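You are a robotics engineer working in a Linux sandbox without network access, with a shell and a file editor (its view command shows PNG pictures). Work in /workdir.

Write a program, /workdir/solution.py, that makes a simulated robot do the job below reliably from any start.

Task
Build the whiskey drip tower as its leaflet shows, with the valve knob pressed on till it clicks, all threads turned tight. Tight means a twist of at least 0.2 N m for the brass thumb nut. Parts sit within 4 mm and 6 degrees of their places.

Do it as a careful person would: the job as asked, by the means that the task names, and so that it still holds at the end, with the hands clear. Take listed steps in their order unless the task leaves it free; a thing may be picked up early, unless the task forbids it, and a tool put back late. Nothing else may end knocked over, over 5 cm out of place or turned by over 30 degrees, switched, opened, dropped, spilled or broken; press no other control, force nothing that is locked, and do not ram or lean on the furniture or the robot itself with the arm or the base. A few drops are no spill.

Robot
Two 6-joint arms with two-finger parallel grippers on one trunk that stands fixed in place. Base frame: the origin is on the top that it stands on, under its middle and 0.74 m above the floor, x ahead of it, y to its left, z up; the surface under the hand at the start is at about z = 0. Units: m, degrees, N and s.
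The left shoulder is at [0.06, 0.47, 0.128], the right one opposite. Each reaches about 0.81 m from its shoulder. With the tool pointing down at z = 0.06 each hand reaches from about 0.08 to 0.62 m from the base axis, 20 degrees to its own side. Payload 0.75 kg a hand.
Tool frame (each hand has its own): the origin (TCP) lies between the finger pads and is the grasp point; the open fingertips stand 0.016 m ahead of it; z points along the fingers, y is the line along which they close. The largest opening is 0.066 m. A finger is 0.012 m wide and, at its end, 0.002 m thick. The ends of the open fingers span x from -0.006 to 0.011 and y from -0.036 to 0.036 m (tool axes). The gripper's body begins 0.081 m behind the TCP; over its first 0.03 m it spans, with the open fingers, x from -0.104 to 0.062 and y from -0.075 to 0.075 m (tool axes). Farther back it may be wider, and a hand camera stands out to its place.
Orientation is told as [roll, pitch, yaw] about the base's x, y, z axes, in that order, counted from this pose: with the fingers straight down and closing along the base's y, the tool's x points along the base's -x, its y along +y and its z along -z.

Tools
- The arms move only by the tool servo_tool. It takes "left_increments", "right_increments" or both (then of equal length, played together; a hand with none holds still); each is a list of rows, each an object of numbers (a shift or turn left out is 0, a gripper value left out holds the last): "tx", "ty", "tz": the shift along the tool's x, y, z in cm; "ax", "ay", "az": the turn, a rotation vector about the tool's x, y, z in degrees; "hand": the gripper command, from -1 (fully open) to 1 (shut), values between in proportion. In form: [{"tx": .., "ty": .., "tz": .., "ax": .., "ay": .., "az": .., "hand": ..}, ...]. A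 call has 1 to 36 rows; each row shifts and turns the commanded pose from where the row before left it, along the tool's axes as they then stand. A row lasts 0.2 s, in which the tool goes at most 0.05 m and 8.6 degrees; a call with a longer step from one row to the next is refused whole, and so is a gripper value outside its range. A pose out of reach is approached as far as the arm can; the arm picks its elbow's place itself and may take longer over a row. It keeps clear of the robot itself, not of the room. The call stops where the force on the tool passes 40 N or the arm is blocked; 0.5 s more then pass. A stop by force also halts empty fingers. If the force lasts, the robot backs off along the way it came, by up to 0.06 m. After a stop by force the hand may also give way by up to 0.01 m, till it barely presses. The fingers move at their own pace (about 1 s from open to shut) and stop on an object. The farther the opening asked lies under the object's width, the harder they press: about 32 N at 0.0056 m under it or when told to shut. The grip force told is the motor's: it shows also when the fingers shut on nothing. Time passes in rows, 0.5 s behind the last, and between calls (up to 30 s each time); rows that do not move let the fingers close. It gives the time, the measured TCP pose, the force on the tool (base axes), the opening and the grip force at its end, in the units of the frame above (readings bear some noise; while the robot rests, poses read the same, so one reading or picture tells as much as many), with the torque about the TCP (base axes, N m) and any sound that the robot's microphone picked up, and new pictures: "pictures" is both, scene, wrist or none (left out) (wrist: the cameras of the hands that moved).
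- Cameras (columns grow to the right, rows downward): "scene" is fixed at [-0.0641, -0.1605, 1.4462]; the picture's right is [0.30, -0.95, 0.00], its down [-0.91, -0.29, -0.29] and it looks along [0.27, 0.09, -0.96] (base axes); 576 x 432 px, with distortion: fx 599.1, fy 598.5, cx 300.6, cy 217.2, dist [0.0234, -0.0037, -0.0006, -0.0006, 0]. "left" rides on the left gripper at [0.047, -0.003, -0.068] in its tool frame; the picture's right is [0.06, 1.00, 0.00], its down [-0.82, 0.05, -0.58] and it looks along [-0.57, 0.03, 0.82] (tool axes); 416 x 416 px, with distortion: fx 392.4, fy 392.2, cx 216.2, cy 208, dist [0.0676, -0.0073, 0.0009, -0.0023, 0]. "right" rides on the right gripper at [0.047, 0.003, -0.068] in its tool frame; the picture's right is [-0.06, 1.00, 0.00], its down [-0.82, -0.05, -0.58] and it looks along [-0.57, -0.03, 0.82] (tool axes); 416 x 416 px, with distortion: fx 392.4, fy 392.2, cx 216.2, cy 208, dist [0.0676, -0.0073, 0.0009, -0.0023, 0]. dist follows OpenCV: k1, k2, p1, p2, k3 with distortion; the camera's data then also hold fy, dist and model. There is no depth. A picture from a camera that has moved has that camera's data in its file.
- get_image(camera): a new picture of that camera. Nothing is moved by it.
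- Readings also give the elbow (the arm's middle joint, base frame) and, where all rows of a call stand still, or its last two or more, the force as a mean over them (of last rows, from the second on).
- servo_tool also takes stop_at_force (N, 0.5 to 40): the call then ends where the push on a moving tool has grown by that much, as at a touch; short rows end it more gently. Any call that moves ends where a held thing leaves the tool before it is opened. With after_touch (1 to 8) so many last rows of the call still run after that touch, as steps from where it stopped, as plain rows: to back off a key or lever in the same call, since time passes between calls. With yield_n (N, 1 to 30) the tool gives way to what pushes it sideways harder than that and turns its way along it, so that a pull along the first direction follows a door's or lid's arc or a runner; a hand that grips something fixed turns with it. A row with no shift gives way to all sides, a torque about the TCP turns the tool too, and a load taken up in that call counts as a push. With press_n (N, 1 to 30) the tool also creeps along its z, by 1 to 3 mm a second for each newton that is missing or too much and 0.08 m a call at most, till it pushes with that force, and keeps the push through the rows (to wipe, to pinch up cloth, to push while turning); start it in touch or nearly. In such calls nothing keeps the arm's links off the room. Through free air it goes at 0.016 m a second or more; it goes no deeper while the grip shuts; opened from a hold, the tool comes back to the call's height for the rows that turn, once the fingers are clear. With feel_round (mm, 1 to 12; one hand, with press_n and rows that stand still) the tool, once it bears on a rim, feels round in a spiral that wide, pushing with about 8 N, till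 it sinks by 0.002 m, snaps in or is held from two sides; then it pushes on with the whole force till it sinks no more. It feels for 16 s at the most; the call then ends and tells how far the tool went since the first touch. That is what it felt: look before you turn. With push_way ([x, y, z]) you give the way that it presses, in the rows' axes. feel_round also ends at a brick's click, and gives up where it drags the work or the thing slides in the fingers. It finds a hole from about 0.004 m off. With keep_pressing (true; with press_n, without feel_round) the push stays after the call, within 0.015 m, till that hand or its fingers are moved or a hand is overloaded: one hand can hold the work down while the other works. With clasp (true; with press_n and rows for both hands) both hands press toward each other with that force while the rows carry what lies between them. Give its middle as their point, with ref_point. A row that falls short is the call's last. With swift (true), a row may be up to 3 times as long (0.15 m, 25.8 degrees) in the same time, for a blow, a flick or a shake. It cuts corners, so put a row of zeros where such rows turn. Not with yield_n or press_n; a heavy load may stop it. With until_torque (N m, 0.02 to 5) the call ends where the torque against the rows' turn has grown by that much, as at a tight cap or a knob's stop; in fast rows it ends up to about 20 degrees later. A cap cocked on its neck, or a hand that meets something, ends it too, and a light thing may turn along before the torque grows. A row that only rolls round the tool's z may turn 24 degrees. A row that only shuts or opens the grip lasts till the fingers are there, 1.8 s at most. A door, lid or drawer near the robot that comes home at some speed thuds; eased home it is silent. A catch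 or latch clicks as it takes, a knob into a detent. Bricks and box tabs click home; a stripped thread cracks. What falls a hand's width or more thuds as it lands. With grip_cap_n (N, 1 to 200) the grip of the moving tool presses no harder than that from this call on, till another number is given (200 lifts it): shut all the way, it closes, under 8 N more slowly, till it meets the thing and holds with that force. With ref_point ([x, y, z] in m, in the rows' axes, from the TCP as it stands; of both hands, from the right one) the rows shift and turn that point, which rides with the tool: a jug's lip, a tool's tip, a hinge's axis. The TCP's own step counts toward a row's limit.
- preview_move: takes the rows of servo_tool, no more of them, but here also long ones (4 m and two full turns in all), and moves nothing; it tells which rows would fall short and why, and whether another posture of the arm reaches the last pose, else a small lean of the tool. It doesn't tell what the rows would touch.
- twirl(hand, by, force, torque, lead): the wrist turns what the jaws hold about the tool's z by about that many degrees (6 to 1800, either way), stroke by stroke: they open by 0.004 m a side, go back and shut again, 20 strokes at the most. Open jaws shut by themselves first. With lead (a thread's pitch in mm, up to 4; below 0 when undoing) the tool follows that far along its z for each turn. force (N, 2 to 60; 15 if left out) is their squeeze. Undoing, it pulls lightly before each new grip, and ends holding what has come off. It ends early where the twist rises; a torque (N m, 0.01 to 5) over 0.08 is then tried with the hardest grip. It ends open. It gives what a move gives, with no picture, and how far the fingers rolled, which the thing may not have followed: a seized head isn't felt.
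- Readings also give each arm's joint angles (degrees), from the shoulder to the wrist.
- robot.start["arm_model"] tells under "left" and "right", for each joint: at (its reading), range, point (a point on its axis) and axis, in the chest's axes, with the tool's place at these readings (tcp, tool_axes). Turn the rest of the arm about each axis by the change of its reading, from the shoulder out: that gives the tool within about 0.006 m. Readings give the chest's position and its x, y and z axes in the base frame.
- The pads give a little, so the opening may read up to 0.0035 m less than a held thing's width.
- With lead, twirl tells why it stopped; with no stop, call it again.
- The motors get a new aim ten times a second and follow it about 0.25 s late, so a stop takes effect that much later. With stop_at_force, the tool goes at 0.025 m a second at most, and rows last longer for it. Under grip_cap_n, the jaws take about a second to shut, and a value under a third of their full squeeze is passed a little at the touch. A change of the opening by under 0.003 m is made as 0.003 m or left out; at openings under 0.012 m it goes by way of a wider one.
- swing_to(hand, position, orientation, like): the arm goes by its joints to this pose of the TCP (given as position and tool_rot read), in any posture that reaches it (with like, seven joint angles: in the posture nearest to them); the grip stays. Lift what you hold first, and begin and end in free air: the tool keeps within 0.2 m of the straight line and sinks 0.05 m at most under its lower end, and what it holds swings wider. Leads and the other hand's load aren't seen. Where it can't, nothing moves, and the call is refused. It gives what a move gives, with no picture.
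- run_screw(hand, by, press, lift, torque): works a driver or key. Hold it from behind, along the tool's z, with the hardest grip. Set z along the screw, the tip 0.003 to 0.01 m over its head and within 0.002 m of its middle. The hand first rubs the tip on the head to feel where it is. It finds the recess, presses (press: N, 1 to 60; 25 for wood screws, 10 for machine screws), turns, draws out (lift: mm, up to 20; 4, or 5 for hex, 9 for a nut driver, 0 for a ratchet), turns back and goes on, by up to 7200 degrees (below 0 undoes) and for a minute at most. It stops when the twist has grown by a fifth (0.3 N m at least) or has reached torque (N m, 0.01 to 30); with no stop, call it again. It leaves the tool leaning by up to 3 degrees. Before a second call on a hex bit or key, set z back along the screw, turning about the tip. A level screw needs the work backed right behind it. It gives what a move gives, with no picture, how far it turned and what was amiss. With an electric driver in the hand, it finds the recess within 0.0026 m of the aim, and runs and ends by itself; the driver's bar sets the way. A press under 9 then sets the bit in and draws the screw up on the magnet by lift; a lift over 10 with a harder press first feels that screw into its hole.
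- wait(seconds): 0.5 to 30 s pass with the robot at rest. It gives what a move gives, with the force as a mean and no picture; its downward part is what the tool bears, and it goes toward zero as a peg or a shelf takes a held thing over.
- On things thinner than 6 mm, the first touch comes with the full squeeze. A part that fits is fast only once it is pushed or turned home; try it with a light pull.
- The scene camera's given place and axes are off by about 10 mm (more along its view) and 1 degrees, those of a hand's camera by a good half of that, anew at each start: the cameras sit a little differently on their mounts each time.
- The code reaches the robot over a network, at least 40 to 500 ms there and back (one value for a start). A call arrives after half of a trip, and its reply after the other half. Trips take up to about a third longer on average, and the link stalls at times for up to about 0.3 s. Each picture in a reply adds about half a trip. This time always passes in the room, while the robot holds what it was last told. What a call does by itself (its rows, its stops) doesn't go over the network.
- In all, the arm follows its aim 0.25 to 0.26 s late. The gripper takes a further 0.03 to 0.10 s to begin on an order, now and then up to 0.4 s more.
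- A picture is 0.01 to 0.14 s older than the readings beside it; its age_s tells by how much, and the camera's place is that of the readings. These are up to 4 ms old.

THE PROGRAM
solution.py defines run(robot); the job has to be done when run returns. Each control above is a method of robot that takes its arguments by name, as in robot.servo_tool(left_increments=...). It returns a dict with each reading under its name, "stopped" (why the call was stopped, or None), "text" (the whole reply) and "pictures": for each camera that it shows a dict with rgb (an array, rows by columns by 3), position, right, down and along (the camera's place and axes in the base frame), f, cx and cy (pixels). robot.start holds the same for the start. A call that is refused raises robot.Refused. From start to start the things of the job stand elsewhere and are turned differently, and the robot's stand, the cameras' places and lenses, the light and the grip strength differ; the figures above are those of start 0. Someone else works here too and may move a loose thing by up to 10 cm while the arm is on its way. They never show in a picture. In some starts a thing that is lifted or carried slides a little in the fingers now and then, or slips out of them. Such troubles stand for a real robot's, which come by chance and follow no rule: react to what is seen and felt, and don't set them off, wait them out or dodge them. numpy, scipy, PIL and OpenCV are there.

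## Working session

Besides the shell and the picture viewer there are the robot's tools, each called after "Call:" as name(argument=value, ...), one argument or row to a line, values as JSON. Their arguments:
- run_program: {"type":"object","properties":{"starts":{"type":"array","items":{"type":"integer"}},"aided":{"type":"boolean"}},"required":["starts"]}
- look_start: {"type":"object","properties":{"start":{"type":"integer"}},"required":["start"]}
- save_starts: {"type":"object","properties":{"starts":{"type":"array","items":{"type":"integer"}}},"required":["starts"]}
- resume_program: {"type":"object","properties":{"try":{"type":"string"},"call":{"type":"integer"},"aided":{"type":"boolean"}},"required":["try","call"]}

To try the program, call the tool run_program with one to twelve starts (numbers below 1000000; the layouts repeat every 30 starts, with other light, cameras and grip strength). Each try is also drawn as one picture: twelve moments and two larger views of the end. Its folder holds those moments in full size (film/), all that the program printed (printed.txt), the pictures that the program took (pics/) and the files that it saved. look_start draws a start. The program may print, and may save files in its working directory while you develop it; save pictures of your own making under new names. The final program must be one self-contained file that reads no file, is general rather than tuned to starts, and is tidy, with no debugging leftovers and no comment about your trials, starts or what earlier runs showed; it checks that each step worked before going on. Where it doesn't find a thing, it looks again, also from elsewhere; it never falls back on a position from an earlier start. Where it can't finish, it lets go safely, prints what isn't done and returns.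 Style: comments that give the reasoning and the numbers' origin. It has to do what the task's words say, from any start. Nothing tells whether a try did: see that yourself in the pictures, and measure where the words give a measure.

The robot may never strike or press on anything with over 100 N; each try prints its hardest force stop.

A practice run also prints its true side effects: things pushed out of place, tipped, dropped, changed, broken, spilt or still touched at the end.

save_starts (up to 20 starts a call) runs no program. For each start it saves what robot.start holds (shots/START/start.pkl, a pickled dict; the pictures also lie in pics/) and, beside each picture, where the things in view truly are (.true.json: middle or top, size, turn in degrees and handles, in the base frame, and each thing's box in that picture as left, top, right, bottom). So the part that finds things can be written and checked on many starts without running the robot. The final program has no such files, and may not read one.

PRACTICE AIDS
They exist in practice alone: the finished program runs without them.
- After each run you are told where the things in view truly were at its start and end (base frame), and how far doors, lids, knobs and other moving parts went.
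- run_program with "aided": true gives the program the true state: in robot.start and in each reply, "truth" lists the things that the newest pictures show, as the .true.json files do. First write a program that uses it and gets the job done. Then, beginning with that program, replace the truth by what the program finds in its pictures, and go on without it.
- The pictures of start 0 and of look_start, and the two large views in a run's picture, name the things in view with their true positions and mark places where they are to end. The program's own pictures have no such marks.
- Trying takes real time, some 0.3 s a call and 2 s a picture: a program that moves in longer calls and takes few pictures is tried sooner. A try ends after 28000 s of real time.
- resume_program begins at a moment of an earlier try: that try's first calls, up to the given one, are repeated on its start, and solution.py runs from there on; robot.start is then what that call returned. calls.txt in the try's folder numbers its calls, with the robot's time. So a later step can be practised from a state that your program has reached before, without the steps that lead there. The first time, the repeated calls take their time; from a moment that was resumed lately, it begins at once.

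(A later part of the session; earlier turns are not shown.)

```bash
cd /workdir; cat src/i_fit.py src/j_find.py
```

```text
# ---------------------------------------------------------------- fitting shapes to pictures

class Guess:
    """A shape about where it is thought to be, for `fit` to improve.

    It may be off by `shift` along `axes` and by `twist` about them (one number or three each). `hiding` are
    solids that may stand before it, and `focus` (a point and a radius) picks out the piece that matters.
    """

    def __init__(self, shape, pose, shift, twist, axes=np.eye(3), hiding=(), focus=None):
        self.shape, self.pose, self.hiding, self.focus = shape, pose, hiding, focus
        self.pivot = shape.middle if focus is None else carry(inverse(pose), focus[0])
        self.firmness = linalg.block_diag(*(axes / np.square(size) @ axes.T for size in (shift, twist)))
        self.score = 0.0    # from 0 to 1, how much of its edges was found
        self.hits = 0.0     # and how many edge points that makes

    def profiles(self, view, reach):
        """For each edge point in a view: the contrast across it out to `reach` pixels, how it moves with the pose,
        and its weight."""
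        points, ways, direct = self.shape.edges(carry(inverse(self.pose), view.eye))
        points, ways = carry(self.pose, points), ways @ self.pose[:3, :3].T
        pixels = view.project(points)
        keep = view.shows(points)
        if self.focus:
            keep &= length(points - self.focus[0]) < self.focus[1]
        if self.hiding and keep.any():
            sight = np.arange(2, 130, 4)[:, None, None] * MM * unit(view.eye - points[keep])
            keep[keep] = (distances(points[keep] + sight, self.hiding) > 0).all(0)
        points, ways, direct, pixels = points[keep], ways[keep], direct[keep], pixels[keep]
        if len(points) < 6:
            return None
        along = unit(view.project(points + MM * ways) - pixels)
        across = along[:, ::-1] * (1, -1)
        slope = ((view.project(points + 1e-4 * np.eye(3)[:, None]) - pixels) * across).sum(-1).T / 1e-4
        slope = np.c_[slope, np.cross(points - carry(self.pose, self.pivot), slope)]
        grid = pixels[:, None] + across[:, None] * np.arange(-reach - 0.5, reach + 1, 0.5)[:, None]
        strip = sum(sample(view.soft, grid + step * along[:, None]) for step in (-1.5, 0, 1.5)) / 3
        return length(strip[:, 2:] - strip[:, :-2]), slope, np.where(direct, 1.0, 0.4)


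def best_shifts(contrast, slope, weight, firmness, firsts):
    """Tries whole grids of shifts, three numbers at a time, so that a fit does not settle on the nearest wrong edge."""
    peaks = np.where(contrast >= ndimage.maximum_filter1d(contrast, 5, axis=1), contrast, 0) ** 2
    merit = np.log(0.08 + ndimage.gaussian_filter1d(peaks / (peaks + 4 * EDGE_FLOOR ** 2), 2.4, axis=1)).astype(np.float32)
    merit[:, [0, -1]] = merit.mean(1, keepdims=True)
    grid = np.array(list(itertools.product(np.linspace(-2.4, 2.4, 11), repeat=3)))
    grid = grid[length(grid) < 2.7]
    step = np.zeros(len(firmness))
    for first in firsts:
        own = slice(first, first + 3)
        tries = grid @ np.linalg.cholesky(np.linalg.inv(firmness[own, own])).T
        rows = np.flatnonzero(slope[:, own].any(1))
        step[own] = 0
        if len(rows) and abs(tries).max() > 0.5 * MM:
            columns = np.round(2 * (slope[rows] @ step + tries @ slope[rows, own].T)).astype(int) + merit.shape[1] // 2
            gain = merit[rows, np.clip(columns, 0, merit.shape[1] - 1)] @ weight[rows]
            step[own] = tries[np.argmax(gain - length(grid) ** 2)]
    return step


def fit(guesses, views, blur=(0, 2.0, 1.2, 0.8), slack=None):
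    """Moves shapes until their edges lie on those in the pictures.

    The edges are blurred by each of `blur` in turn (pixels; 0 stands for a search over the whole range).
    `slack` tells for each view how far its camera may be off; what all shapes in a view are off by is then
    put down to the camera, so that their places relative to each other come out right.
    """
    views = [copy.copy(view.prepared()) for view in views]
    slack = np.full(len(views), 1e-5) if slack is None else np.maximum(slack, 1e-5)
    firmness = linalg.block_diag(*(guess.firmness for guess in guesses), np.diag(np.repeat(slack, 3) ** -2.0))
    moved, first_view = np.zeros(len(firmness)), 6 * len(guesses)
    for width in blur:
        reach = int(2.5 * width + 2) if width else 24
        found = []
        for (i, guess), (j, view) in itertools.product(enumerate(guesses), enumerate(views)):
            profiles = guess.profiles(view, reach)
            if profiles:
                contrast, own, weight = profiles
                slope = np.zeros((len(own), len(moved)))
                slope[:, 6 * i:6 * i + 6] = own
                slope[:, first_view + 3 * j:first_view + 3 * j + 3] = -own[:, :3]
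                found.append((contrast, slope, weight, np.full(len(own), i)))
        if not found:
            return guesses
        contrast, slope, weight, owner = (np.concatenate(column) for column in zip(*found))
        offsets = np.arange(-reach, reach + 0.1, 0.5)
        # Each point shares one vote among the edges near it; a flat strip casts next to none.
        votes = contrast ** 2 / ((contrast ** 2).sum(1, keepdims=True) + 2 * EDGE_FLOOR ** 2 * reach ** 0.5)
        step = np.zeros(len(moved))
        if not width:
            step = best_shifts(contrast, slope, weight, firmness,
                               [*range(first_view, len(moved), 3), *range(0, first_view, 6)] * 2)
        for _ in range(6 if width else 0):
            miss = offsets - (slope @ step)[:, None]
            share = votes * np.exp(-0.5 * (miss / width) ** 2)
            trust = weight / (share.sum(1) + 0.1) / (4 * width ** 2)
            step += 1.5 * np.linalg.solve((slope.T * (trust * share.sum(1))) @ slope + firmness,
                                          slope.T @ (trust * (share * miss).sum(1)) - firmness @ (moved + step))
        moved += step
        for guess, own in zip(guesses, step[:first_view].reshape(-1, 6)):
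            pivot = carry(guess.pose, guess.pivot)
            guess.pose = frame(pivot) @ nudge(own) @ frame(-pivot) @ guess.pose
        for view, shift in zip(views, step[first_view:].reshape(-1, 3)):
            view.pose = frame(shift) @ view.pose
    on_edge = np.where(abs(offsets - (slope @ step)[:, None]) <= 1, contrast, 0).max(1)
    sharp = weight * np.clip(on_edge / EDGE_FLOOR - 0.5, 0, 1) * (on_edge / (contrast.max(1) + 1e-6)) ** 2
    for i, guess in enumerate(guesses):
        guess.hits = float(sharp[owner == i].sum())
        guess.score = guess.hits / float(weight[owner == i].sum() + 10)
    fit.views = views #D
    return guesses


# ---------------------------------------------------------------- finding parts

TILE = 0.03
TILE_SHIFTS = np.array([(x, y, 0) for x in range(-5, 5) for y in range(-5, 5)]) * TILE / 10
TRAY_TOP, DECK_REST = 0.008, 0.02
BENCH_LOW, BENCH_HIGH = np.array([-0.01, -0.56]), np.array([0.74, 0.59])


@functools.cache
def outlines(shape, count=72):
    """A fixed number of edge points and directions, as seen from 0, 10, ... 180 degrees off the shape's axis."""
    found = []
    for angle in np.arange(19) * 10 * DEG * shape.round:
        points, ways, direct = shape.edges(shape.middle + 0.3 * turn(1, angle + 0.01)[:, 2])
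        chosen = np.flatnonzero(direct)[np.linspace(0, direct.sum() - 1, count).astype(int)]
        found.append((points[chosen] - shape.middle, ways[chosen]))
    return np.array(found)


@functools.cache
def rests(shape, tipped):
    """Rotations in which a shape may stand, or lie if it has tipped over, so close that its rim is within 4 mm of one;
    and its middle's height in each."""
    if not shape.round:
        rotations = np.tile(turn(2, np.arange(0, 360, 4) * DEG), (2, 1, 1))
        return rotations, np.repeat([DECK_REST - TRAY_TOP / 2, 0], 90) + shape.middle[2]
    arm = math.hypot(shape.radius / 2, shape.height / 2)
    tilts = np.linspace(0, 180, 1 + 2 * max(math.ceil(arm / 0.005), 6)) if tipped else np.array([0, 13])
    tilts = tilts[(tilts >= 20 * tipped) & (tilts <= (90 if shape in (SHORT, LONG) else 180))] * DEG
    rotations = np.concatenate([turn(2, np.linspace(0, 2 * math.pi, 1 + int(arm * math.sin(tilt) / 0.0013), endpoint=False))
                                @ turn(1, tilt) for tilt in tilts])
    return rotations, -((shape.skin - shape.middle) @ rotations[:, 2].T).min(0)


def views_of(views, point, count):
    """The views that show most of the room around a point, from ways as unlike as can be."""
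    around = point + 0.025 * np.vstack([np.eye(3), -np.eye(3), np.zeros(3)])
    worth = np.array([view.clear_at(view.project(around)).mean() / length(view.eye - point) for view in views])
    ways = unit(np.array([view.eye for view in views]) - point)
    chosen, apart = [], np.full(len(views), 0.6)
    while len(chosen) < count and (worth * apart).max() > 0.1:
        chosen.append(np.argmax(worth * apart))
        apart = np.minimum(apart, length(ways - ways[chosen[-1]]))
    return [views[i] for i in chosen]


def tile_scores(shape, tipped, centre, views):
    """How well each way of lying, at each spot of a tile, matches the edges in the views."""
    rotations, heights = rests(shape, tipped)
    middles = centre + heights[:, None] * UP
    total, seen = 0, 60
    for view in views:
        sight = (unit(view.eye - middles)[:, None] @ rotations)[:, 0]
        facing = rotations @ turn(2, np.arctan2(sight[:, 1], sight[:, 0]) * shape.round)
        edges = outlines(shape)[np.round(np.arccos(np.clip(sight[:, 2], -1, 1)) / (10 * DEG)).astype(int)]
        points, ways = np.moveaxis(edges @ np.swapaxes(facing, 1, 2)[:, None], 1, 0)
        pixels = view.project(points + middles[:, None])
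        along = view.project(points + middles[:, None] + MM * ways) - pixels
        kind = np.round(np.arctan2(along[..., 1], along[..., 0]) * 8 / math.pi).astype(int) % 8
        maps, clear = view.edge_maps, view.clear_at(pixels)
        column, row = np.moveaxis(np.round(pixels / 2).astype(int) + MAP_RIM, -1, 0)
        spots = np.where(clear, (kind * maps.shape[1] + row) * maps.shape[2] + column, 0)
        shifts = np.round((view.project(middles[0] + TILE_SHIFTS) - view.project(middles[0])) / 2).astype(int)
        total = total + maps.take(spots[..., None] + shifts @ (1, maps.shape[2]), mode="clip").sum(1, np.int16)
        seen = seen + clear.sum(1)
    return total / (100.0 * seen[:, None])


def showing(shape, pose, views):
    """The views in which what lies at a pose has the shape's shade; in the others it is hidden, or not there."""
    inner, right, glaring = carry(pose, shape.middle + 0.7 * (shape.skin - shape.middle)), [], []
    for view in views:
        pixels = view.project(inner)
        pixels = pixels[view.clear_at(pixels)]
        if len(pixels):
            red, green, blue = (sample(view.soft, pixels[None])[0] - view.wood).T
            shade = np.median([(red + green + blue) / 3, red - blue, green - (red + blue) / 2], 1)
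            if ((shade > shape.shade[0]) & (shade < shape.shade[1])).all():
                right.append(view)
            elif shape is NUT and shade[0] > 0.3:
                glaring.append(view)
    # From straight above, brass mirrors the lamps and shows white.
    return right and right + glaring


def overlap(first, second):
    """Whether two things (with a shape and a pose) could not both be where they are said to be."""
    if {first.shape, second.shape} in NESTING and max(tilt_of(first.pose), tilt_of(second.pose)) < 20 * DEG:
        return False
    return any((distances(carry(a.pose, a.shape.middle + 0.7 * (a.shape.skin - a.shape.middle)),
                          b.shape.solids(b.pose)) < 0).mean() > 0.15 for a, b in ((first, second), (second, first)))


def best_match(shape, tipped, centre, views):
    """The score and the pose of the best way of lying on a tile."""
    rotations, heights = rests(shape, tipped)
    scores = tile_scores(shape, tipped, centre, views)
    rest, shift = np.unravel_index(scores.argmax(), scores.shape)
    middle = centre + TILE_SHIFTS[shift] + heights[rest] * UP
    return scores.max(), frame(middle, rotations[rest]) @ frame(-shape.middle)


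def best_lie(shape, pose, views, shift, hiding=()):
    """Fits a shape. A stubby one looks much alike from all sides, so it is also tried in its other ways of lying."""
    def tried(start, blur):
        return fit([Guess(shape, start, shift, 8 * DEG if shape.round else (DEG, DEG, 4 * DEG), hiding=hiding)],
                   views, blur)[0]

    def merit(guess):
        # A way of lying that accounts for more edges is the likelier one, unless it reaches into the table.
        sunk = max(-carry(guess.pose, shape.skin)[:, 2].min() - 2 * MM, 0) * (len(views) > 1)
        return guess.score + 0.6 * math.log(guess.hits + 1) - 0.02 * sunk / MM

    best = tried(pose, (0, 2, 1.2, 0.8))
    if shape not in STUBBY:
        return best
    rotations = [np.eye(3), turn(0, math.pi)]
    if best.score < 0.7 or 20 * DEG < tilt_of(best.pose) < 160 * DEG:
        rotations += [turn(2, way * DEG) @ turn(1, tilt * DEG) for way in range(0, 360, 30) for tilt in (30, 60, 90)]
    others = [tried(start, (0, 2, 1.2)) for start in frame(carry(pose, shape.middle), rotations) @ frame(-shape.middle)]
    other = max((tried(other.pose, (2, 1.2, 0.8)) for other in sorted(others, key=merit)[-6:]), key=merit)
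    return other if merit(other) > merit(best) + 0.04 else best


def sightings(shape, tipped, tiles, views, known, count):
    """Fitted guesses at the places that look most like a shape; `tiles` are (centre, views)."""
    # A deck is slow to try in all its turns, so only where the dark wood is.
    matches = [(*best_match(shape, tipped, centre, near), centre) for centre, near in tiles
               if shape.round or len(showing(shape, frame(centre + 0.01 * UP), near)) > 1]
    guesses = []
    for score, pose, centre in sorted(matches, key=lambda match: -match[0])[:100]:
        middle = carry(pose, shape.middle)
        if len(guesses) == count or score < 0.14:
            break
        if any(length(middle - carry(other.pose, shape.middle)) < 0.015 for other in guesses):
            continue
        near = views_of(views, middle, 8)
        shown = showing(shape, pose, near)[:6]
        if len(shown) >= max(2, len(near) / 3) and not any(overlap(Part(shape, pose), part) for part in known):
            score, pose = best_match(shape, tipped, np.r_[middle[:2], centre[2]], shown)
            guesses.append(best_lie(shape, pose, shown, 3 * MM))
            guesses[-1].score = (guesses[-1].score + score) / 2
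    return guesses


def settled(shape, pose):
    """A part that is the same from both ends is taken as top up, and one that is all but upright as upright."""
    if shape in (SHORT, LONG) and pose[2, 2] < 0:
        pose = pose @ frame(2 * shape.middle, turn(0, math.pi))
    if tilt_of(pose) < 2.5 * DEG + 0.6 * MM / max(shape.radius, shape.height / 2):
        middle = carry(pose, shape.middle)
        pose = frame(middle, upright_to(pose[:3, 2]).T) @ frame(-middle) @ pose
    return pose


def resting_places(room, low=BENCH_LOW, high=BENCH_HIGH):
    """Tile centres over a piece of the table, and over the plates that lie or stand there."""
    centres = np.array([(x, y, TRAY_TOP / 2) for x in np.arange(low[0], high[0], TILE)
                        for y in np.arange(low[1], high[1], TILE)])
    levels = [centres[distances(centres + 0.01 * UP, room.fixed[1:]) > 0]]
    for part in room.known():
        if not part.shape.round:
            local = carry(inverse(part.pose), levels[0])[:, :2]
            over = ((local > part.shape.plate[0, :2] - 0.01) & (local < part.shape.plate[1, :2] + 0.01)).all(1)
            levels.append(levels[0][over] * (1, 1, 0) + (part.pose[2, 3] + part.shape.plate[1, 2]) * UP)
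    return np.vstack(levels)


def find_parts(shapes, views, centres, known):
    """Looks for the shapes on the tiles, clear of the known parts: upright first, then leaning, lying or overturned."""
    tiles = [(centre, views_of(views, centre + 0.025 * UP, 5)) for centre in centres]
    tiles = [tile for tile in tiles if len(tile[1]) > 1]
    missing, found, guesses = list(shapes), [], []
    # A fair match is taken only once no other way of lying has given a good one.
    for tipped, enough in ((False, 0.5), (True, 0.39)):
        guesses += [guess for shape in dict.fromkeys(missing) if shape not in (DECK, STAND) or not tipped
                    for guess in sightings(shape, tipped, tiles, views, known + found, missing.count(shape) + 3)]
        for guess in sorted(guesses, key=lambda guess: -guess.score):
            if (guess.shape in missing and guess.score > enough
                    and not any(overlap(guess, part) for part in known + found)):
                missing.remove(guess.shape)
                found.append(Part(guess.shape, settled(guess.shape, guess.pose)))
                say('   found', guess.shape.name, guess.pose[:3, 3] / MM, 'tilt %.0f score %.2f' % (tilt_of(guess.pose) / DEG, guess.score)) #D
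    return found


def find_foot(views, slab):
    """The foot's pose, from the slab's outline; of its four turns only one has the rods in their places."""
    half, pitch = 0.2, 1.5 * MM
    hits, looks = np.sum([granite_in(view, slab, half, pitch) for view in views], 0)
    granite = cv2.morphologyEx((hits > 0.5 * looks).astype(np.uint8), cv2.MORPH_CLOSE, np.ones((7, 7)))
    granite = cv2.morphologyEx(granite, cv2.MORPH_OPEN, cv2.getStructuringElement(cv2.MORPH_ELLIPSE, (31, 31)))
    outlines_found = cv2.findContours(granite, cv2.RETR_EXTERNAL, cv2.CHAIN_APPROX_NONE)[0]
    if not outlines_found:
        raise Trouble("the foot's slab does not show")
    middle, _, angle = cv2.minAreaRect(max(outlines_found, key=cv2.contourArea))
    middle = np.r_[slab[:2] - half + pitch * np.array(middle), 0]
    turns = [fit([Guess(FOOT, frame(middle, turn(2, (angle + more) * DEG)) @ frame(-FOOT.plate.mean(0) * (1, 1, 0)),
                        (5 * MM, 5 * MM, 0.1 * MM), (0.05 * DEG, 0.05 * DEG, 3 * DEG))], views[::3], (5, 3, 1.5))[0]
             for more in (0, 90, 180, 270)]
    best = max(turns, key=lambda guess: guess.score)
    best = fit([Guess(FOOT, best.pose, (2 * MM, 2 * MM, 0.01 * MM), (0.01 * DEG, 0.01 * DEG, DEG))], views,
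               (3, 1.5, 0.8))[0]
    if best.score < 0.55:
        raise Trouble("the foot does not look as it should")
    return Part(FOOT, best.pose)


def find_leaflet(views):
    """Obstacles for the leaflet, a pale A3 sheet that leans back by 30 degrees, its stand and the wall behind."""
    centre, half, pitch = np.array([0.55, 0.0]), 0.45, 3 * MM
    hits = looks = 0
    for view in views:
        top, seen = view.from_above(centre, 0, half, pitch)
        top = np.log(top.astype(np.float32) + 20) - view.wood
        hits, looks = hits + (seen & (top[..., 0] - top[..., 2] < -0.2) & (top.mean(-1) > 0.05)), looks + seen
    pale = (hits / np.maximum(looks, 1)).astype(np.float32)
    # Its lower edge: pale for a strip behind it, not so before it and beside it.
    pattern = np.full((160, 16), -1.0, np.float32)
    pattern[10:150, 6:] = 1
    match = cv2.filter2D(pale, -1, pattern, anchor=(6, 80))[:, :int((0.66 - centre[0] + half) / pitch)]
    row, column = np.unravel_index(match.argmax(), match.shape)
    corner = frame((*(centre - half + pitch * np.array([column, row])), 0))
    return [block(corner @ frame(rotation=turn(1, 30 * DEG)), (-0.006, -0.218, -0.02), (0.06, 0.218, 0.305)),
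            block(corner, (0.05, -0.218, 0), (0.3, 0.218, 0.08)), block(corner, (0.195, -1, -1), (1, 1, 2))]


def find_trays(views, parts):
    """The two trays with the ring stands, and obstacles for the rails and pegs; all may be hidden by the parts.

    The decks lie side by side on rails at the far end of one tray, and the spacers stand on its pegs. On the other,
    the valve rod's holder is fixed 0.1 m behind the middle, one ring stand in the middle and one 0.1 m to its left.
    """
    def tray_near(pose):
        guess = Guess(TRAY, pose, (6 * MM, 6 * MM, 0.01 * MM), (0.01 * DEG, 0.01 * DEG, 2 * DEG))
        return Part(TRAY, fit([guess], views, (0, 3, 1.5))[0].pose)

    found = [tray_near(frame((part.pose[0, 3] - 0.1, part.pose[1, 3], 0))) for part in parts if part.shape is HOLDER]
    found += [Part(STAND, tray.pose @ frame((0, left, TRAY_TOP))) for tray in found for left in (0, 0.1)]
    decks, pegs = [part.pose for part in parts if part.shape is DECK], []
    if len(decks) == 2:
        middle = (decks[0][:3, 3] + decks[1][:3, 3]) / 2 * (1, 1, 0)
        found.append(tray_near(frame(middle, decks[0][:3, :3]) @ frame((0, -0.06, 0))))
        tray = found[-1].pose
        pegs += [block(tray, (x - 0.004, 0.02, 0), (x + 0.004, 0.1, DECK_REST)) for x in (-0.112, -0.04, 0.04, 0.112)]
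        pegs += [drum(tray @ frame((x + 0.05 * k, y, 0)), 0.004, 0, 0.03)
                 for x, y in ((0.015, -0.115), (-0.01, -0.065)) for k in range(3)]
    return found, pegs
```

```bash
cd /workdir; cat src/f_room.py src/k_survey.py
```

```text
# ---------------------------------------------------------------- keeping clear

def drum(pose, radius, bottom, top):
    """An obstacle: a cylinder along the z of `pose`."""
    return pose @ frame((0, 0, (bottom + top) / 2)), (radius, 0.0, (top - bottom) / 2)


def block(pose, low, high):
    """An obstacle: a box between two corners given in the axes of `pose`."""
    low, high = np.array(low, float), np.array(high, float)
    return pose @ frame((low + high) / 2), tuple((high - low) / 2)


def distances(points, solids):
    """How far each point is outside the nearest of the solids."""
    points = points.astype(np.float32)
    nearest = np.full(points.shape[:-1], 1.0, np.float32)
    flat = points.reshape(-1, 3)
    low, high = flat.min(0) - 0.08, flat.max(0) + 0.08
    for pose, half in solids:
        extent = abs(pose[:3, :3]) @ (half[0], half[1] or half[0], half[2])
        if (pose[:3, 3] + extent < low).any() or (pose[:3, 3] - extent > high).any():
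            continue
        x, y, z = abs(pose[:3, :3].T.astype(np.float32) @ (flat - pose[:3, 3].astype(np.float32)).T)
        over = [x - half[0], y - half[1]] if half[1] else [np.sqrt(x * x + y * y) - half[0]]
        over.append(z - half[2])
        outside = np.sqrt(sum(np.maximum(side, 0) ** 2 for side in over))
        np.minimum(nearest, (outside + np.minimum(np.maximum.reduce(over), 0)).reshape(nearest.shape), out=nearest)
    return nearest


# Balls (x, y, z, radius in mm, tool axes) that cover the gripper, as measured in pictures of it.
# A finger's y counts from its pad.
FINGER_BALLS = np.array([(side * x, y, z, radius) for side in (-1, 1) for x, y, z, radius in (
    (3.5, 1.5, 15, 2), (5, 3, 9, 3), (7.5, 4.5, 1, 4.5), (8.5, 7, -9, 7), (9, 11, -21, 9),
    (12, 15, -35, 12), (13, 16, -49, 12), (7, 15, -64, 12))]) * MM
BODY_BALLS = np.array(
    [(x, y, -86, 16) for x in (-14, 6) for y in (-62, -44, -26, -9, 9, 26, 44, 62)]         # the rail
    + [(-27, 0, -90, 18), (25, 0, -86, 15), (50, 0, -76, 12), (50, 0, -88, 13)]             # plate, camera
    + [(x, y, z, 17) for x in (-101, -78) for y in (-11, 11) for z in (-106, -124)]         # the block opposite
    + [(-52, 0, -112, 20), (-15, 0, -115, 31), (0, 0, -150, 36), (0, 0, -195, 42)]) * MM    # motor and wrist
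ARM_RADIUS = 0.04
MARGINS = (0.022, 0.011, 0.006, 0.003)      # how far a way through free air keeps from things, if it can


def hand_balls(opening):
    one = FINGER_BALLS + (0, opening / 2, 0, 0)
    return np.vstack([one, one * (1, -1, 1, 1), BODY_BALLS])


def arm_balls(arm, joints, opening, load_balls=None):
    """Centres (poses x balls x 3) and radii of the balls that cover an arm and what it holds."""
    elbow, wrist, _ = arm.chain(joints + arm.offset)
    balls = hand_balls(opening) if load_balls is None else np.vstack([hand_balls(opening), load_balls])
    links = [elbow + share * (wrist - elbow) for share in np.linspace(0, 0.85, 6)]
    # The upper arm runs straight out and only then bends toward the elbow.
    upper = (turn(2, arm.side * joints[:, 0]) @ turn(1, joints[:, 1]))[..., 2]
    links += [arm.shoulder + reach * upper for reach in (0.16, 0.23, 0.3)]
    centres = np.concatenate([carry(arm.tool_at(joints), balls[:, :3]), np.stack(links, 1)], 1)
    return centres, np.r_[balls[:, 3], [ARM_RADIUS] * 5, 0.035, 0.045, 0.05, 0.055]


def arm_solids(arm, joints):
    """An arm as an obstacle to the other one, and to its sight."""
    elbow, wrist, _ = arm.chain(joints + arm.offset)
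    tool, pad = arm.tool_at(joints), arm.opening / 2
    fingers = [block(tool @ turn_pose(side), (-x, pad + inner, back), (x, pad + outer, front))
               for side in (0, math.pi) for x, inner, outer, back, front in
               np.array([(9, 0, 6, 4, 17), (14, 0, 14, -18, 4), (24, 3, 27, -72, -18)]) * MM]
    return fingers + [block(tool, (-0.03, -0.077, -0.097), (0.03, 0.077, -0.07)),
                      block(tool, (0, -0.012, -0.1), (0.064, 0.012, -0.066)),
                      block(tool, (-0.118, -0.028, -0.14), (0, 0.028, -0.09)), drum(tool, 0.045, -0.24, -0.09),
                      drum(frame(elbow, upright_to(wrist - elbow)), ARM_RADIUS, -0.04, FOREARM)]


class Room:
    """All that an arm must not touch, and ways around it."""

    def __init__(self, arms):
        self.arms = arms
        self.parts = []
        here = np.eye(4)
        # The table, the walls that close in on it, the camera mast, and the room that the robot keeps around the
        # arms' bases (as preview_move tells).
        self.fixed = [block(here, (-1, -1, -1), (2, 1, 0)), block(here, (0.69, -1, -1), (2, 1, 2)),
                      block(here, (-1, 0.62, -1), (2, 2, 2)), block(here, (-1, -2, -1), (2, -0.58, 2)),
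                      drum(here, 0.055, 0, 0.03), drum(here, 0.035, 0, 2)]
        self.fixed += [drum(frame(arm.shoulder * (1, 1, 0)), radius, 0, top)
                       for arm in arms for radius, top in ((0.113, 0.086), (0.075, 0.16))]
        self.pegs = []      # what the decks and spacers come on
        self.unseen = []    # stand-ins for things that have not been looked at yet
        self.bumps = []     # (arm, posture) where something unknown was met

    def known(self):
        """The parts, but for the trays, that stand where they are thought to."""
        return [part for part in self.parts
                if not part.astray and part.shape is not TRAY and all(part is not arm.load for arm in self.arms)]

    def solids(self, arm, without=()):
        solids = self.fixed + self.pegs
        for part in self.parts:
            if part not in without and all(part is not each.load for each in self.arms):
                solids = solids + part.shape.solids(part.pose)
        for other in self.arms:
            if other is not arm:
                solids = solids + arm_solids(other, other.joints)
                if other.load and other.load not in without:
                    solids = solids + other.load.shape.solids(other.tool @ other.hold)
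        return solids

    def ball_gaps(self, arm, joints, opening=None, load_balls=None, without=()):
        """How far each ball of an arm is from anything, for a stack of postures; -1 where a joint is out of range."""
        joints = np.asarray(joints, float)
        flat = joints.reshape(-1, 6)
        opening = arm.opening if opening is None else opening
        gaps = np.full((len(flat), len(arm_balls(arm, np.zeros((1, 6)), opening, load_balls)[1])), -1.0)
        usable = np.flatnonzero(arm.in_range(flat, 4 * DEG))
        solids = self.solids(arm, without) + self.unseen
        for first in range(0, len(usable), 400):
            some = usable[first:first + 400]
            centres, radii = arm_balls(arm, flat[some], opening, load_balls)
            gaps[some] = distances(centres, solids) - radii
        return gaps.reshape(joints.shape[:-1] + gaps.shape[-1:])

    def gaps(self, arm, joints, **options):
        return self.ball_gaps(arm, joints, **options).min(-1)

    def crowding(self, arm, joints, opening, without=()):
        """A cost for working in each of a stack of postures: near 0 in the open, infinite where it cannot be done."""
        gaps = self.ball_gaps(arm, joints, opening, without=without)
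        # The fingertips are placed to a millimetre or so; the rest of the hand and the arm are known less well.
        needed = np.full(gaps.shape[-1], 12 * MM)
        balls = hand_balls(opening)
        needed[:len(balls)] = 1 * MM + 0.025 * length(balls[:, ::2][:, :2] - (0, 0.016))
        ease = np.maximum(gaps / needed, -2)
        spare = np.minimum(joints - JOINT_LOW, JOINT_HIGH - joints)
        cost = np.exp(0.7 * (1 - ease)).max(-1) + 0.1 * np.exp(0.7 * (1 - ease)).sum(-1)
        cost = cost + np.exp(-np.maximum(spare, 0) / (7 * DEG)).sum(-1) + 12 * np.maximum(1 - ease.min(-1), 0)
        # A load that sits 2 degrees askew in the hand moves the wrist by about 8 mm, so that much reach is kept in hand.
        cost = cost + 2.5 * np.exp((length(arm.chain(joints)[1] - arm.shoulder) - FULL_REACH) / (8 * MM))
        # The balls err on the large side, so a slight overlap is dear but not ruled out.
        return np.where((gaps > 0.5 * needed - 2 * MM).all(-1) & arm.in_range(joints), cost, np.inf)

    def route(self, arm, start, goal, margin):
        """Corners of a free way in joint space: the shortest through a handful of lifted postures."""
        load_balls = arm.load.shape.balls(arm.hold) if arm.load else None
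        ends = arm.tool_at(np.array([start, goal]))
        end_gaps = np.maximum(self.gaps(arm, [start, goal], load_balls=load_balls), -0.012)

        def free(joints):
            # Next to its ends a way may pass as near to things as the ends themselves do; a narrow one, all along.
            away = length(arm.tool_at(joints)[:, None, :3, 3] - ends[:, :3, 3])
            needed = np.minimum(margin, (end_gaps - 1 * MM + min(12 * margin - 0.03, 0.15) * away).min(1))
            for bumped, posture in self.bumps:
                needed[(bumped is arm) & (abs(joints - posture)[:, :5].max(1) < 4 * DEG)] = np.inf
            return self.gaps(arm, joints, load_balls=load_balls) >= needed

        lifted = [raised(end @ frame((0, 0, -back)), up) for end in ends
                  for back in (0, 0.05, 0.11) for up in (0, 0.03, 0.06, 0.11, 0.18, 0.26) if back or up]
        lifted += [frame(up * UP - back * unit(end[:3, 2] * (1, 1, 0))) @ end for end in ends
                   for back in (0.05, 0.11) for up in (0.01, 0.03, 0.06, 0.11)]
        nodes = arm.joints_for(np.array(lifted))
        chance = np.random.default_rng(0)
        blocked, passed = set(), set()
        nodes = np.vstack([start, goal, nodes[arm.in_range(nodes) & free(np.nan_to_num(nodes))]])
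        for _ in range(4):
            tips = arm.tool_at(nodes)[:, :3, 3]
            # Going along low down counts for more, since things there may have been moved unseen.
            low = np.clip(1.2 - np.minimum(tips[:, None, 2], tips[:, 2]) / 0.15, 0, 1)
            cost = (length(tips[:, None] - tips) + 3 * low * length(tips[:, None, :2] - tips[:, :2])
                    + 0.15 * abs(nodes[:, None] - nodes).max(-1) + 0.03)
            for _ in range(120):
                for i, j in blocked:
                    cost[i, j] = cost[j, i] = 0
                _, before = csgraph.dijkstra(cost, indices=0, return_predecessors=True)
                if before[1] < 0:
                    break
                way = [1]
                while way[0]:
                    way.insert(0, before[way[0]])
                for i, j in zip(way, way[1:]):
                    if (i, j) not in passed:
                        count = 3 + int(max(length(tips[i] - tips[j]) / max(0.7 * margin, 0.006),
                                            abs(nodes[i] - nodes[j]).max() / (2.5 * DEG)))
                        if not free(np.linspace(nodes[i], nodes[j], count)[1:-1]).all():
                            blocked.add((i, j))
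                            break
                        passed.add((i, j))
                else:
                    return nodes[way[1:]]
            extra = start + chance.random((60, 1)) * (goal - start) + chance.normal(size=(60, 6)) * 0.45
            extra = extra[arm.in_range(extra)]
            nodes = np.vstack([nodes, extra[free(extra)][:14]])
        return None

    def travel(self, arm, goal, margins=MARGINS):
        """Takes an arm through free air to a posture; a narrow way is taken slowly, with a stop at each corner."""
        for margin in margins:
            corners = self.route(arm, arm.joints, goal, margin)
            if corners is not None:
                break
        else:
            raise NoWay("no free way for the %s arm" % arm.name)
        say('      travel', arm.name, len(corners), margin) if margin < 0.02 else 0 #D
        for leg in corners[:, None] if arm.load or margin < 0.02 else [corners]:
            path = np.vstack([arm.joints, arm.paced(leg, min(1.4 * margin + 0.005, 0.03))])
            try:
                arm.follow(path[1:])
            except Stopped as stop:
                if arm.load and not arm.holding:
                    raise
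                reached = length(path - arm.joints).argmin()
                self.bumps.append((arm, path[min(reached + 1, len(path) - 1)]))
                arm.follow(arm.paced(path[reached::-1][:4], 0.015))
                raise NoWay(str(stop))

    def viewpoints(self, arm, target, ranges, elevations, margin=0.018, without=(), width=0.015):
        """Free postures whose camera has `target` in its middle and in plain sight; and their ways of looking."""
        heading, elevation, roll, distance = (grid.ravel() for grid in np.meshgrid(
            np.arange(0, 360, 20) * DEG, np.array(elevations) * DEG, np.arange(0, 360, 45) * DEG, ranges))
        axes = turn(2, heading) @ turn(1, math.pi / 2 + elevation) @ turn(2, roll)
        eyes = target - axes[..., 2] * distance[:, None]
        joints = arm.joints_for(frame(eyes, axes) @ inverse(arm.mount))
        good = np.flatnonzero(arm.in_range(joints) & (abs(joints[:, 3]) < 100 * DEG))
        if len(good):
            share = np.linspace(0.1, 0.85, 14)[:, None, None]
            sight = distances(eyes[good] + share * (target - eyes[good]), self.solids(arm, without))
            good = good[(sight > width * share[..., 0]).all(0)]
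        if len(good):
            good = good[self.gaps(arm, joints[good]) > margin]
        return joints[good], axes[good, :, 2]


# ---------------------------------------------------------------- getting to know the bench

ROD_TIP = 0.25
TALLEST_LOOSE = 0.125       # a long spacer on its tray, and a little more


class Bench:
    """The arms, what they know of the bench, and how they look at it."""

    def __init__(self, robot):
        self.link = Link(robot)
        self.arms = [Arm(self.link, name) for name in ("left", "right")]
        self.room = Room(self.arms)
        self.foot = None
        self.shaken = False     # whether the tower may have been pushed since it was last found
        self.marks = []     # the slab's speckles in some views: places in the foot's axes, and descriptors

    def other(self, arm):
        return self.arms[arm is self.arms[0]]

    def nearer_arm(self, point):
        return self.arms[int(point[1] < 0)]

    def park(self, arm):
        """High over the arm's own end of the table, out of the other one's way."""
        home = arm.joints_for(frame((0.33, -0.41 * arm.side, 0.33), leaning(math.pi, -10 * DEG)))
        if abs(arm.joints - home).max() > 4 * DEG:
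            self.room.travel(arm, home)

    def rise(self, arm):
        """The hands start lower than the rods' tips, so they go straight up, leaning as far as the reach asks."""
        start = arm.tool
        outward = unit((start[:3, 3] - arm.shoulder) * (1, 1, 0))
        for lean in range(0, 60, 8):
            goal = frame((*start[:2, 3], 0.32), nudge(np.r_[0, 0, 0, np.cross(outward, UP) * lean * DEG])[:3, :3]
                         @ start[:3, :3])
            path = arm.straight(goal)
            if arm.in_range(path, 8 * DEG).all() and arm.in_range(path[-1]):
                arm.follow(arm.paced(path, 0.02))
                return
        raise Trouble("the %s hand cannot rise" % arm.name)

    def look_at(self, arm, target, ranges, elevations, prefer=None, **options):
        """A picture of `target` from the handiest free posture; `prefer` adds a cost to (postures, ways of looking)."""
        postures, sights = self.room.viewpoints(arm, np.asarray(target, float), ranges, elevations, **options)
        cost = 0.25 * abs(postures - arm.joints).max(1) + 0.1 * abs(postures[:, 3])
        if prefer:
            cost += prefer(postures, sights)
        for best in np.argsort(cost)[:4]:
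            try:
                self.room.travel(arm, postures[best])
            except NoWay:
                continue
            return arm.look()
        return None

    def watch(self, arm, point, without, ranges=(0.16, 0.2, 0.25), elevations=(8, 20, 35, 50)):
        """Two close pictures of a point, from ways as nearly level and as nearly square to each other as can be."""
        without = without + [part for part in self.room.parts if part.shape.glassy]
        if arm.opening < OPEN - 2 * MM:
            arm.grip(OPEN)
        postures, sights = self.room.viewpoints(arm, point, ranges, elevations, 0.026, without)
        eyes = (arm.tool_at(postures) @ arm.mount)[:, :3, 3]
        level = unit(sights * (1, 1, 0))
        cost = 1.5 * sights[:, 2] ** 2 + 5 * length(eyes - point) + 0.1 * abs(postures[:, 3])
        alike = 3 * (level @ level.T) ** 2 + 0.15 * abs(postures[:, None] - postures).max(-1, initial=0)
        ahead = (cost + alike).min(1, initial=np.inf)
        views = []
        for tries in range(min(7, len(postures))):
            best = np.argmin(cost + ahead + 0.15 * abs(postures - arm.joints).max(1))
            cost[best] = np.inf
            try:
                # A narrow way is taken only if there is no other out of where the arm is.
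                self.room.travel(arm, postures[best], MARGINS if tries > 1 and not views else MARGINS[:1])
            except NoWay:
                continue
            views.append(arm.look())
            ahead = alike[best]
            if len(views) == 2:
                break
        return views

    def overview(self, arm, spots):
        """Pictures from about 0.38 m up, as nearly straight down on each spot as the arm can get."""
        views = [self.look_at(arm, (x, y, 0.1), (0.28, 0.33), (85, 72, 60, 48), without=self.room.parts,
                              prefer=lambda _, sights: 1.5 * sights[:, 2]) for x, y in spots]
        return [view for view in views if view]

    def find_slab(self):
        """The slab's middle, to a few centimetres, since the cameras are not calibrated yet."""
        centre, half, pitch = np.array([0.38, 0.0]), 0.45, 1.5 * MM
        hits = looks = 0
        for y in (0.04, 0.26):
            for arm in self.arms:
                for view in self.overview(arm, [(x, -y * arm.side) for x in (0.44, 0.26)]):
                    granite, seen = granite_in(view, centre, half, pitch)
                    hits, looks = hits + granite.astype(np.float32), looks + seen.astype(np.float32)
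                self.park(arm)
            share = cv2.blur(hits / np.maximum(looks, 1), (100, 100))
            if share.max() > 0.5:
                rows, columns = np.nonzero(share > 0.9 * share.max())
                return np.r_[centre - half + pitch * np.array([columns.mean(), rows.mean()]), SLAB_TOP]
        raise Trouble("the foot is nowhere to be seen")

    def slab_views(self, arm, slab, count=7):
        """Views with the joints as unlike as can be, and the slab off the middle, which tells range from scale."""
        postures = np.vstack([self.room.viewpoints(arm, slab + 0.06 * turn(2, angle)[:, 0], (0.32, 0.42), (50, 68))[0]
                              for angle in np.arange(4) * math.pi / 2])
        chosen = [postures[np.argmin(length(postures - arm.joints))]]
        while len(chosen) < count:
            apart = length((postures[:, None] - np.array(chosen)) * (2, 2, 2, 1, 1, 0.7)).min(1)
            chosen.append(postures[np.argmax(apart)])
        views = []
        for joints in sorted(chosen, key=lambda joints: joints[5]):
            try:
                self.room.travel(arm, joints)
            except NoWay:
                continue
            views.append(arm.look())
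        return views

    def sweep(self, arm, shift=0.0):
        """Pictures of the arm's whole half of the table."""
        return self.overview(arm, [(x + shift, (shift - y) * arm.side) for row, y in enumerate((0.46, 0.33, 0.2, 0.06))
                                   for x in (0.14, 0.3, 0.45, 0.59)[::1 if row % 2 else -1]])

    def survey(self):
        """Calibrates both arms and finds the foot, the furniture and the parts."""
        here, room = np.eye(4), self.room
        for arm in self.arms:
            self.rise(arm)
        room.unseen = [block(here, (0.1, -0.3, 0), (0.8, 0.3, ROD_TIP + 0.01))]
        for arm in self.arms:
            self.park(arm)
        slab = self.find_slab()
        room.unseen = [block(here, (0.0, -0.38, 0), (0.8, 0.38, TALLEST_LOOSE)),
                       block(here, (0.15, -0.6, 0), (0.8, 0.6, TALLEST_LOOSE)),
                       block(here, (0.55, -0.32, 0), (0.8, 0.28, ROD_TIP + 0.02)), drum(frame(slab), 0.12, 0, ROD_TIP)]
        views = []
        for arm in self.arms:
            views += self.sweep(arm) + self.slab_views(arm, slab)
            self.park(arm)
        for more in (10, 13, 0):
            near = [view for view in views if view.clear_at(view.project(slab))]
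            used, left_over = calibrate(near, slab)
            say('calibrate', len(near), len(used), left_over / MM) #D
            if left_over < 0.25 * MM and all(sum(view.arm is arm for view in used) >= 5 for arm in self.arms):
                break
            if not more:
                raise Trouble("the cameras could not be calibrated")
            for arm in self.arms:
                views += self.slab_views(arm, slab, more)
                self.park(arm)
        for view in views:
            if view not in used:
                view.place()
        for view in views: vdump(view) #D
        self.foot = find_foot(near, slab)
        self.foot.fitted = True
        room.parts.append(self.foot)
        self.learn_slab(near)
        leaflet = find_leaflet(views)
        room.fixed[1:2] = leaflet[::-1]
        # The stands are looked for only so that they are not taken for something else.
        found = find_parts(KIT + [STAND] * 2, views, resting_places(room), room.known())
        self.take_in([part for part in found if part.shape is not STAND])
        # A part that was overlooked could be run into long before its turn comes.
        for shape in (collections.Counter(KIT) - collections.Counter(part.shape for part in found)).elements():
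            with contextlib.suppress(Trouble):
                self.take_in(self.search(shape))
        trays, room.pegs = find_trays(views, room.parts)
        room.parts += trays
        room.unseen = []
        say('foot', self.foot.pose[:3, 3] / MM, yaw_of(self.foot.pose) / DEG, 'trays', [(p.pose[:2, 3] / MM, round(yaw_of(p.pose) / DEG)) for p in room.parts if p.shape is TRAY], 'parts', len(room.parts)) #D

    def learn_slab(self, views):
        middle = carry(self.foot.pose, (0, 0, SLAB_TOP))
        for view in views_of(views, middle, 4):
            bearings, descriptors = speckles(view, middle)
            self.marks.append((on_slab(inverse(self.foot.pose) @ view.pose, bearings), descriptors))

    def find_tower(self, arm):
        """Finds the foot again by its speckles, with all that stands on it, in case it has been pushed."""
        middle, pairs = carry(self.foot.pose, (0, 0, SLAB_TOP)), [np.zeros((0, 4))]
        for ranges in ((0.28, 0.34), (0.42,)):
            for view in self.watch(arm, middle + 0.02 * UP, self.room.parts, ranges, (35, 50)):
                bearings, descriptors = speckles(view, middle, 0.22)
                for places, known in self.marks:
                    found = pair_up(known, descriptors)
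                    pairs.append(np.c_[places[found[:, 0]], on_slab(view.pose, bearings[found[:, 1]])])
            before, now = np.hsplit(np.vstack(pairs), 2)
            matrix, agree = cv2.estimateAffinePartial2D(before / MM, now / MM) if len(now) > 60 else (None, None)
            if matrix is not None and agree.sum() > 60:
                rotation, agree = turn(2, yaw_of(matrix)), agree.ravel() > 0
                foot = frame((*(now - before @ rotation[:2, :2].T)[agree].mean(0), self.foot.pose[2, 3]), rotation)
                moved = foot @ inverse(self.foot.pose)
                say('   tower', (foot[:3, 3] - self.foot.pose[:3, 3]) / MM, 'yaw %.2f' % (yaw_of(moved) / DEG), agree.sum()) #D
                for part in self.room.parts:
                    if part.fitted:
                        part.pose = moved @ part.pose
                self.shaken = False
                return
        raise Trouble("the foot does not show")

    def take_in(self, parts):
        for part in parts:
            if part.shape is HELD_VALVE:
                self.room.parts += [Part(HOLDER, part.pose), Part(VALVE, part.pose @ frame((0, 0, 3 * MM)))]
            else:
                self.room.parts.append(part)

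    def search(self, shape, around=None, keep_out=()):
        """Looks for a part that was moved, dropped or overlooked: first around a point, then all over the table."""
        room, shapes, views = self.room, [shape], []
        if shape is VALVE and all(part.shape is not HOLDER for part in room.parts):
            shapes = [HELD_VALVE]
        free = [arm for arm in self.arms if not arm.load]
        try:
            if around is not None:
                room.unseen = [*keep_out, drum(frame(around * (1, 1, 0)), 0.14, 0, shape.height + DECK_REST)]
                for arm in sorted(free, key=lambda arm: length(arm.shoulder - around)):
                    views += self.overview(arm, [around[:2] + 0.07 * turn(2, angle)[:2, 0]
                                                 for angle in np.arange(5) * 72 * DEG])
                    self.park(arm)
                    places = resting_places(room, around[:2] - 0.15, around[:2] + 0.16)
                    if found := find_parts(shapes, views, places, room.known()):
                        return found
            room.unseen = [*keep_out, block(np.eye(4), (0.15, -0.6, 0), (0.8, 0.6, TALLEST_LOOSE))]
            for shift in (-0.03, 0.035):
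                for arm in free:
                    views += self.sweep(arm, shift)
                    self.park(arm)
                if found := find_parts(shapes, views, resting_places(room), room.known()):
                    return found
        finally:
            room.unseen = []
            for view in views: vdump(view, 'search %s %.0f' % (shape.name, self.link.reading['t'])) #D
        raise Trouble("the %s is nowhere to be seen" % shape.name)
```

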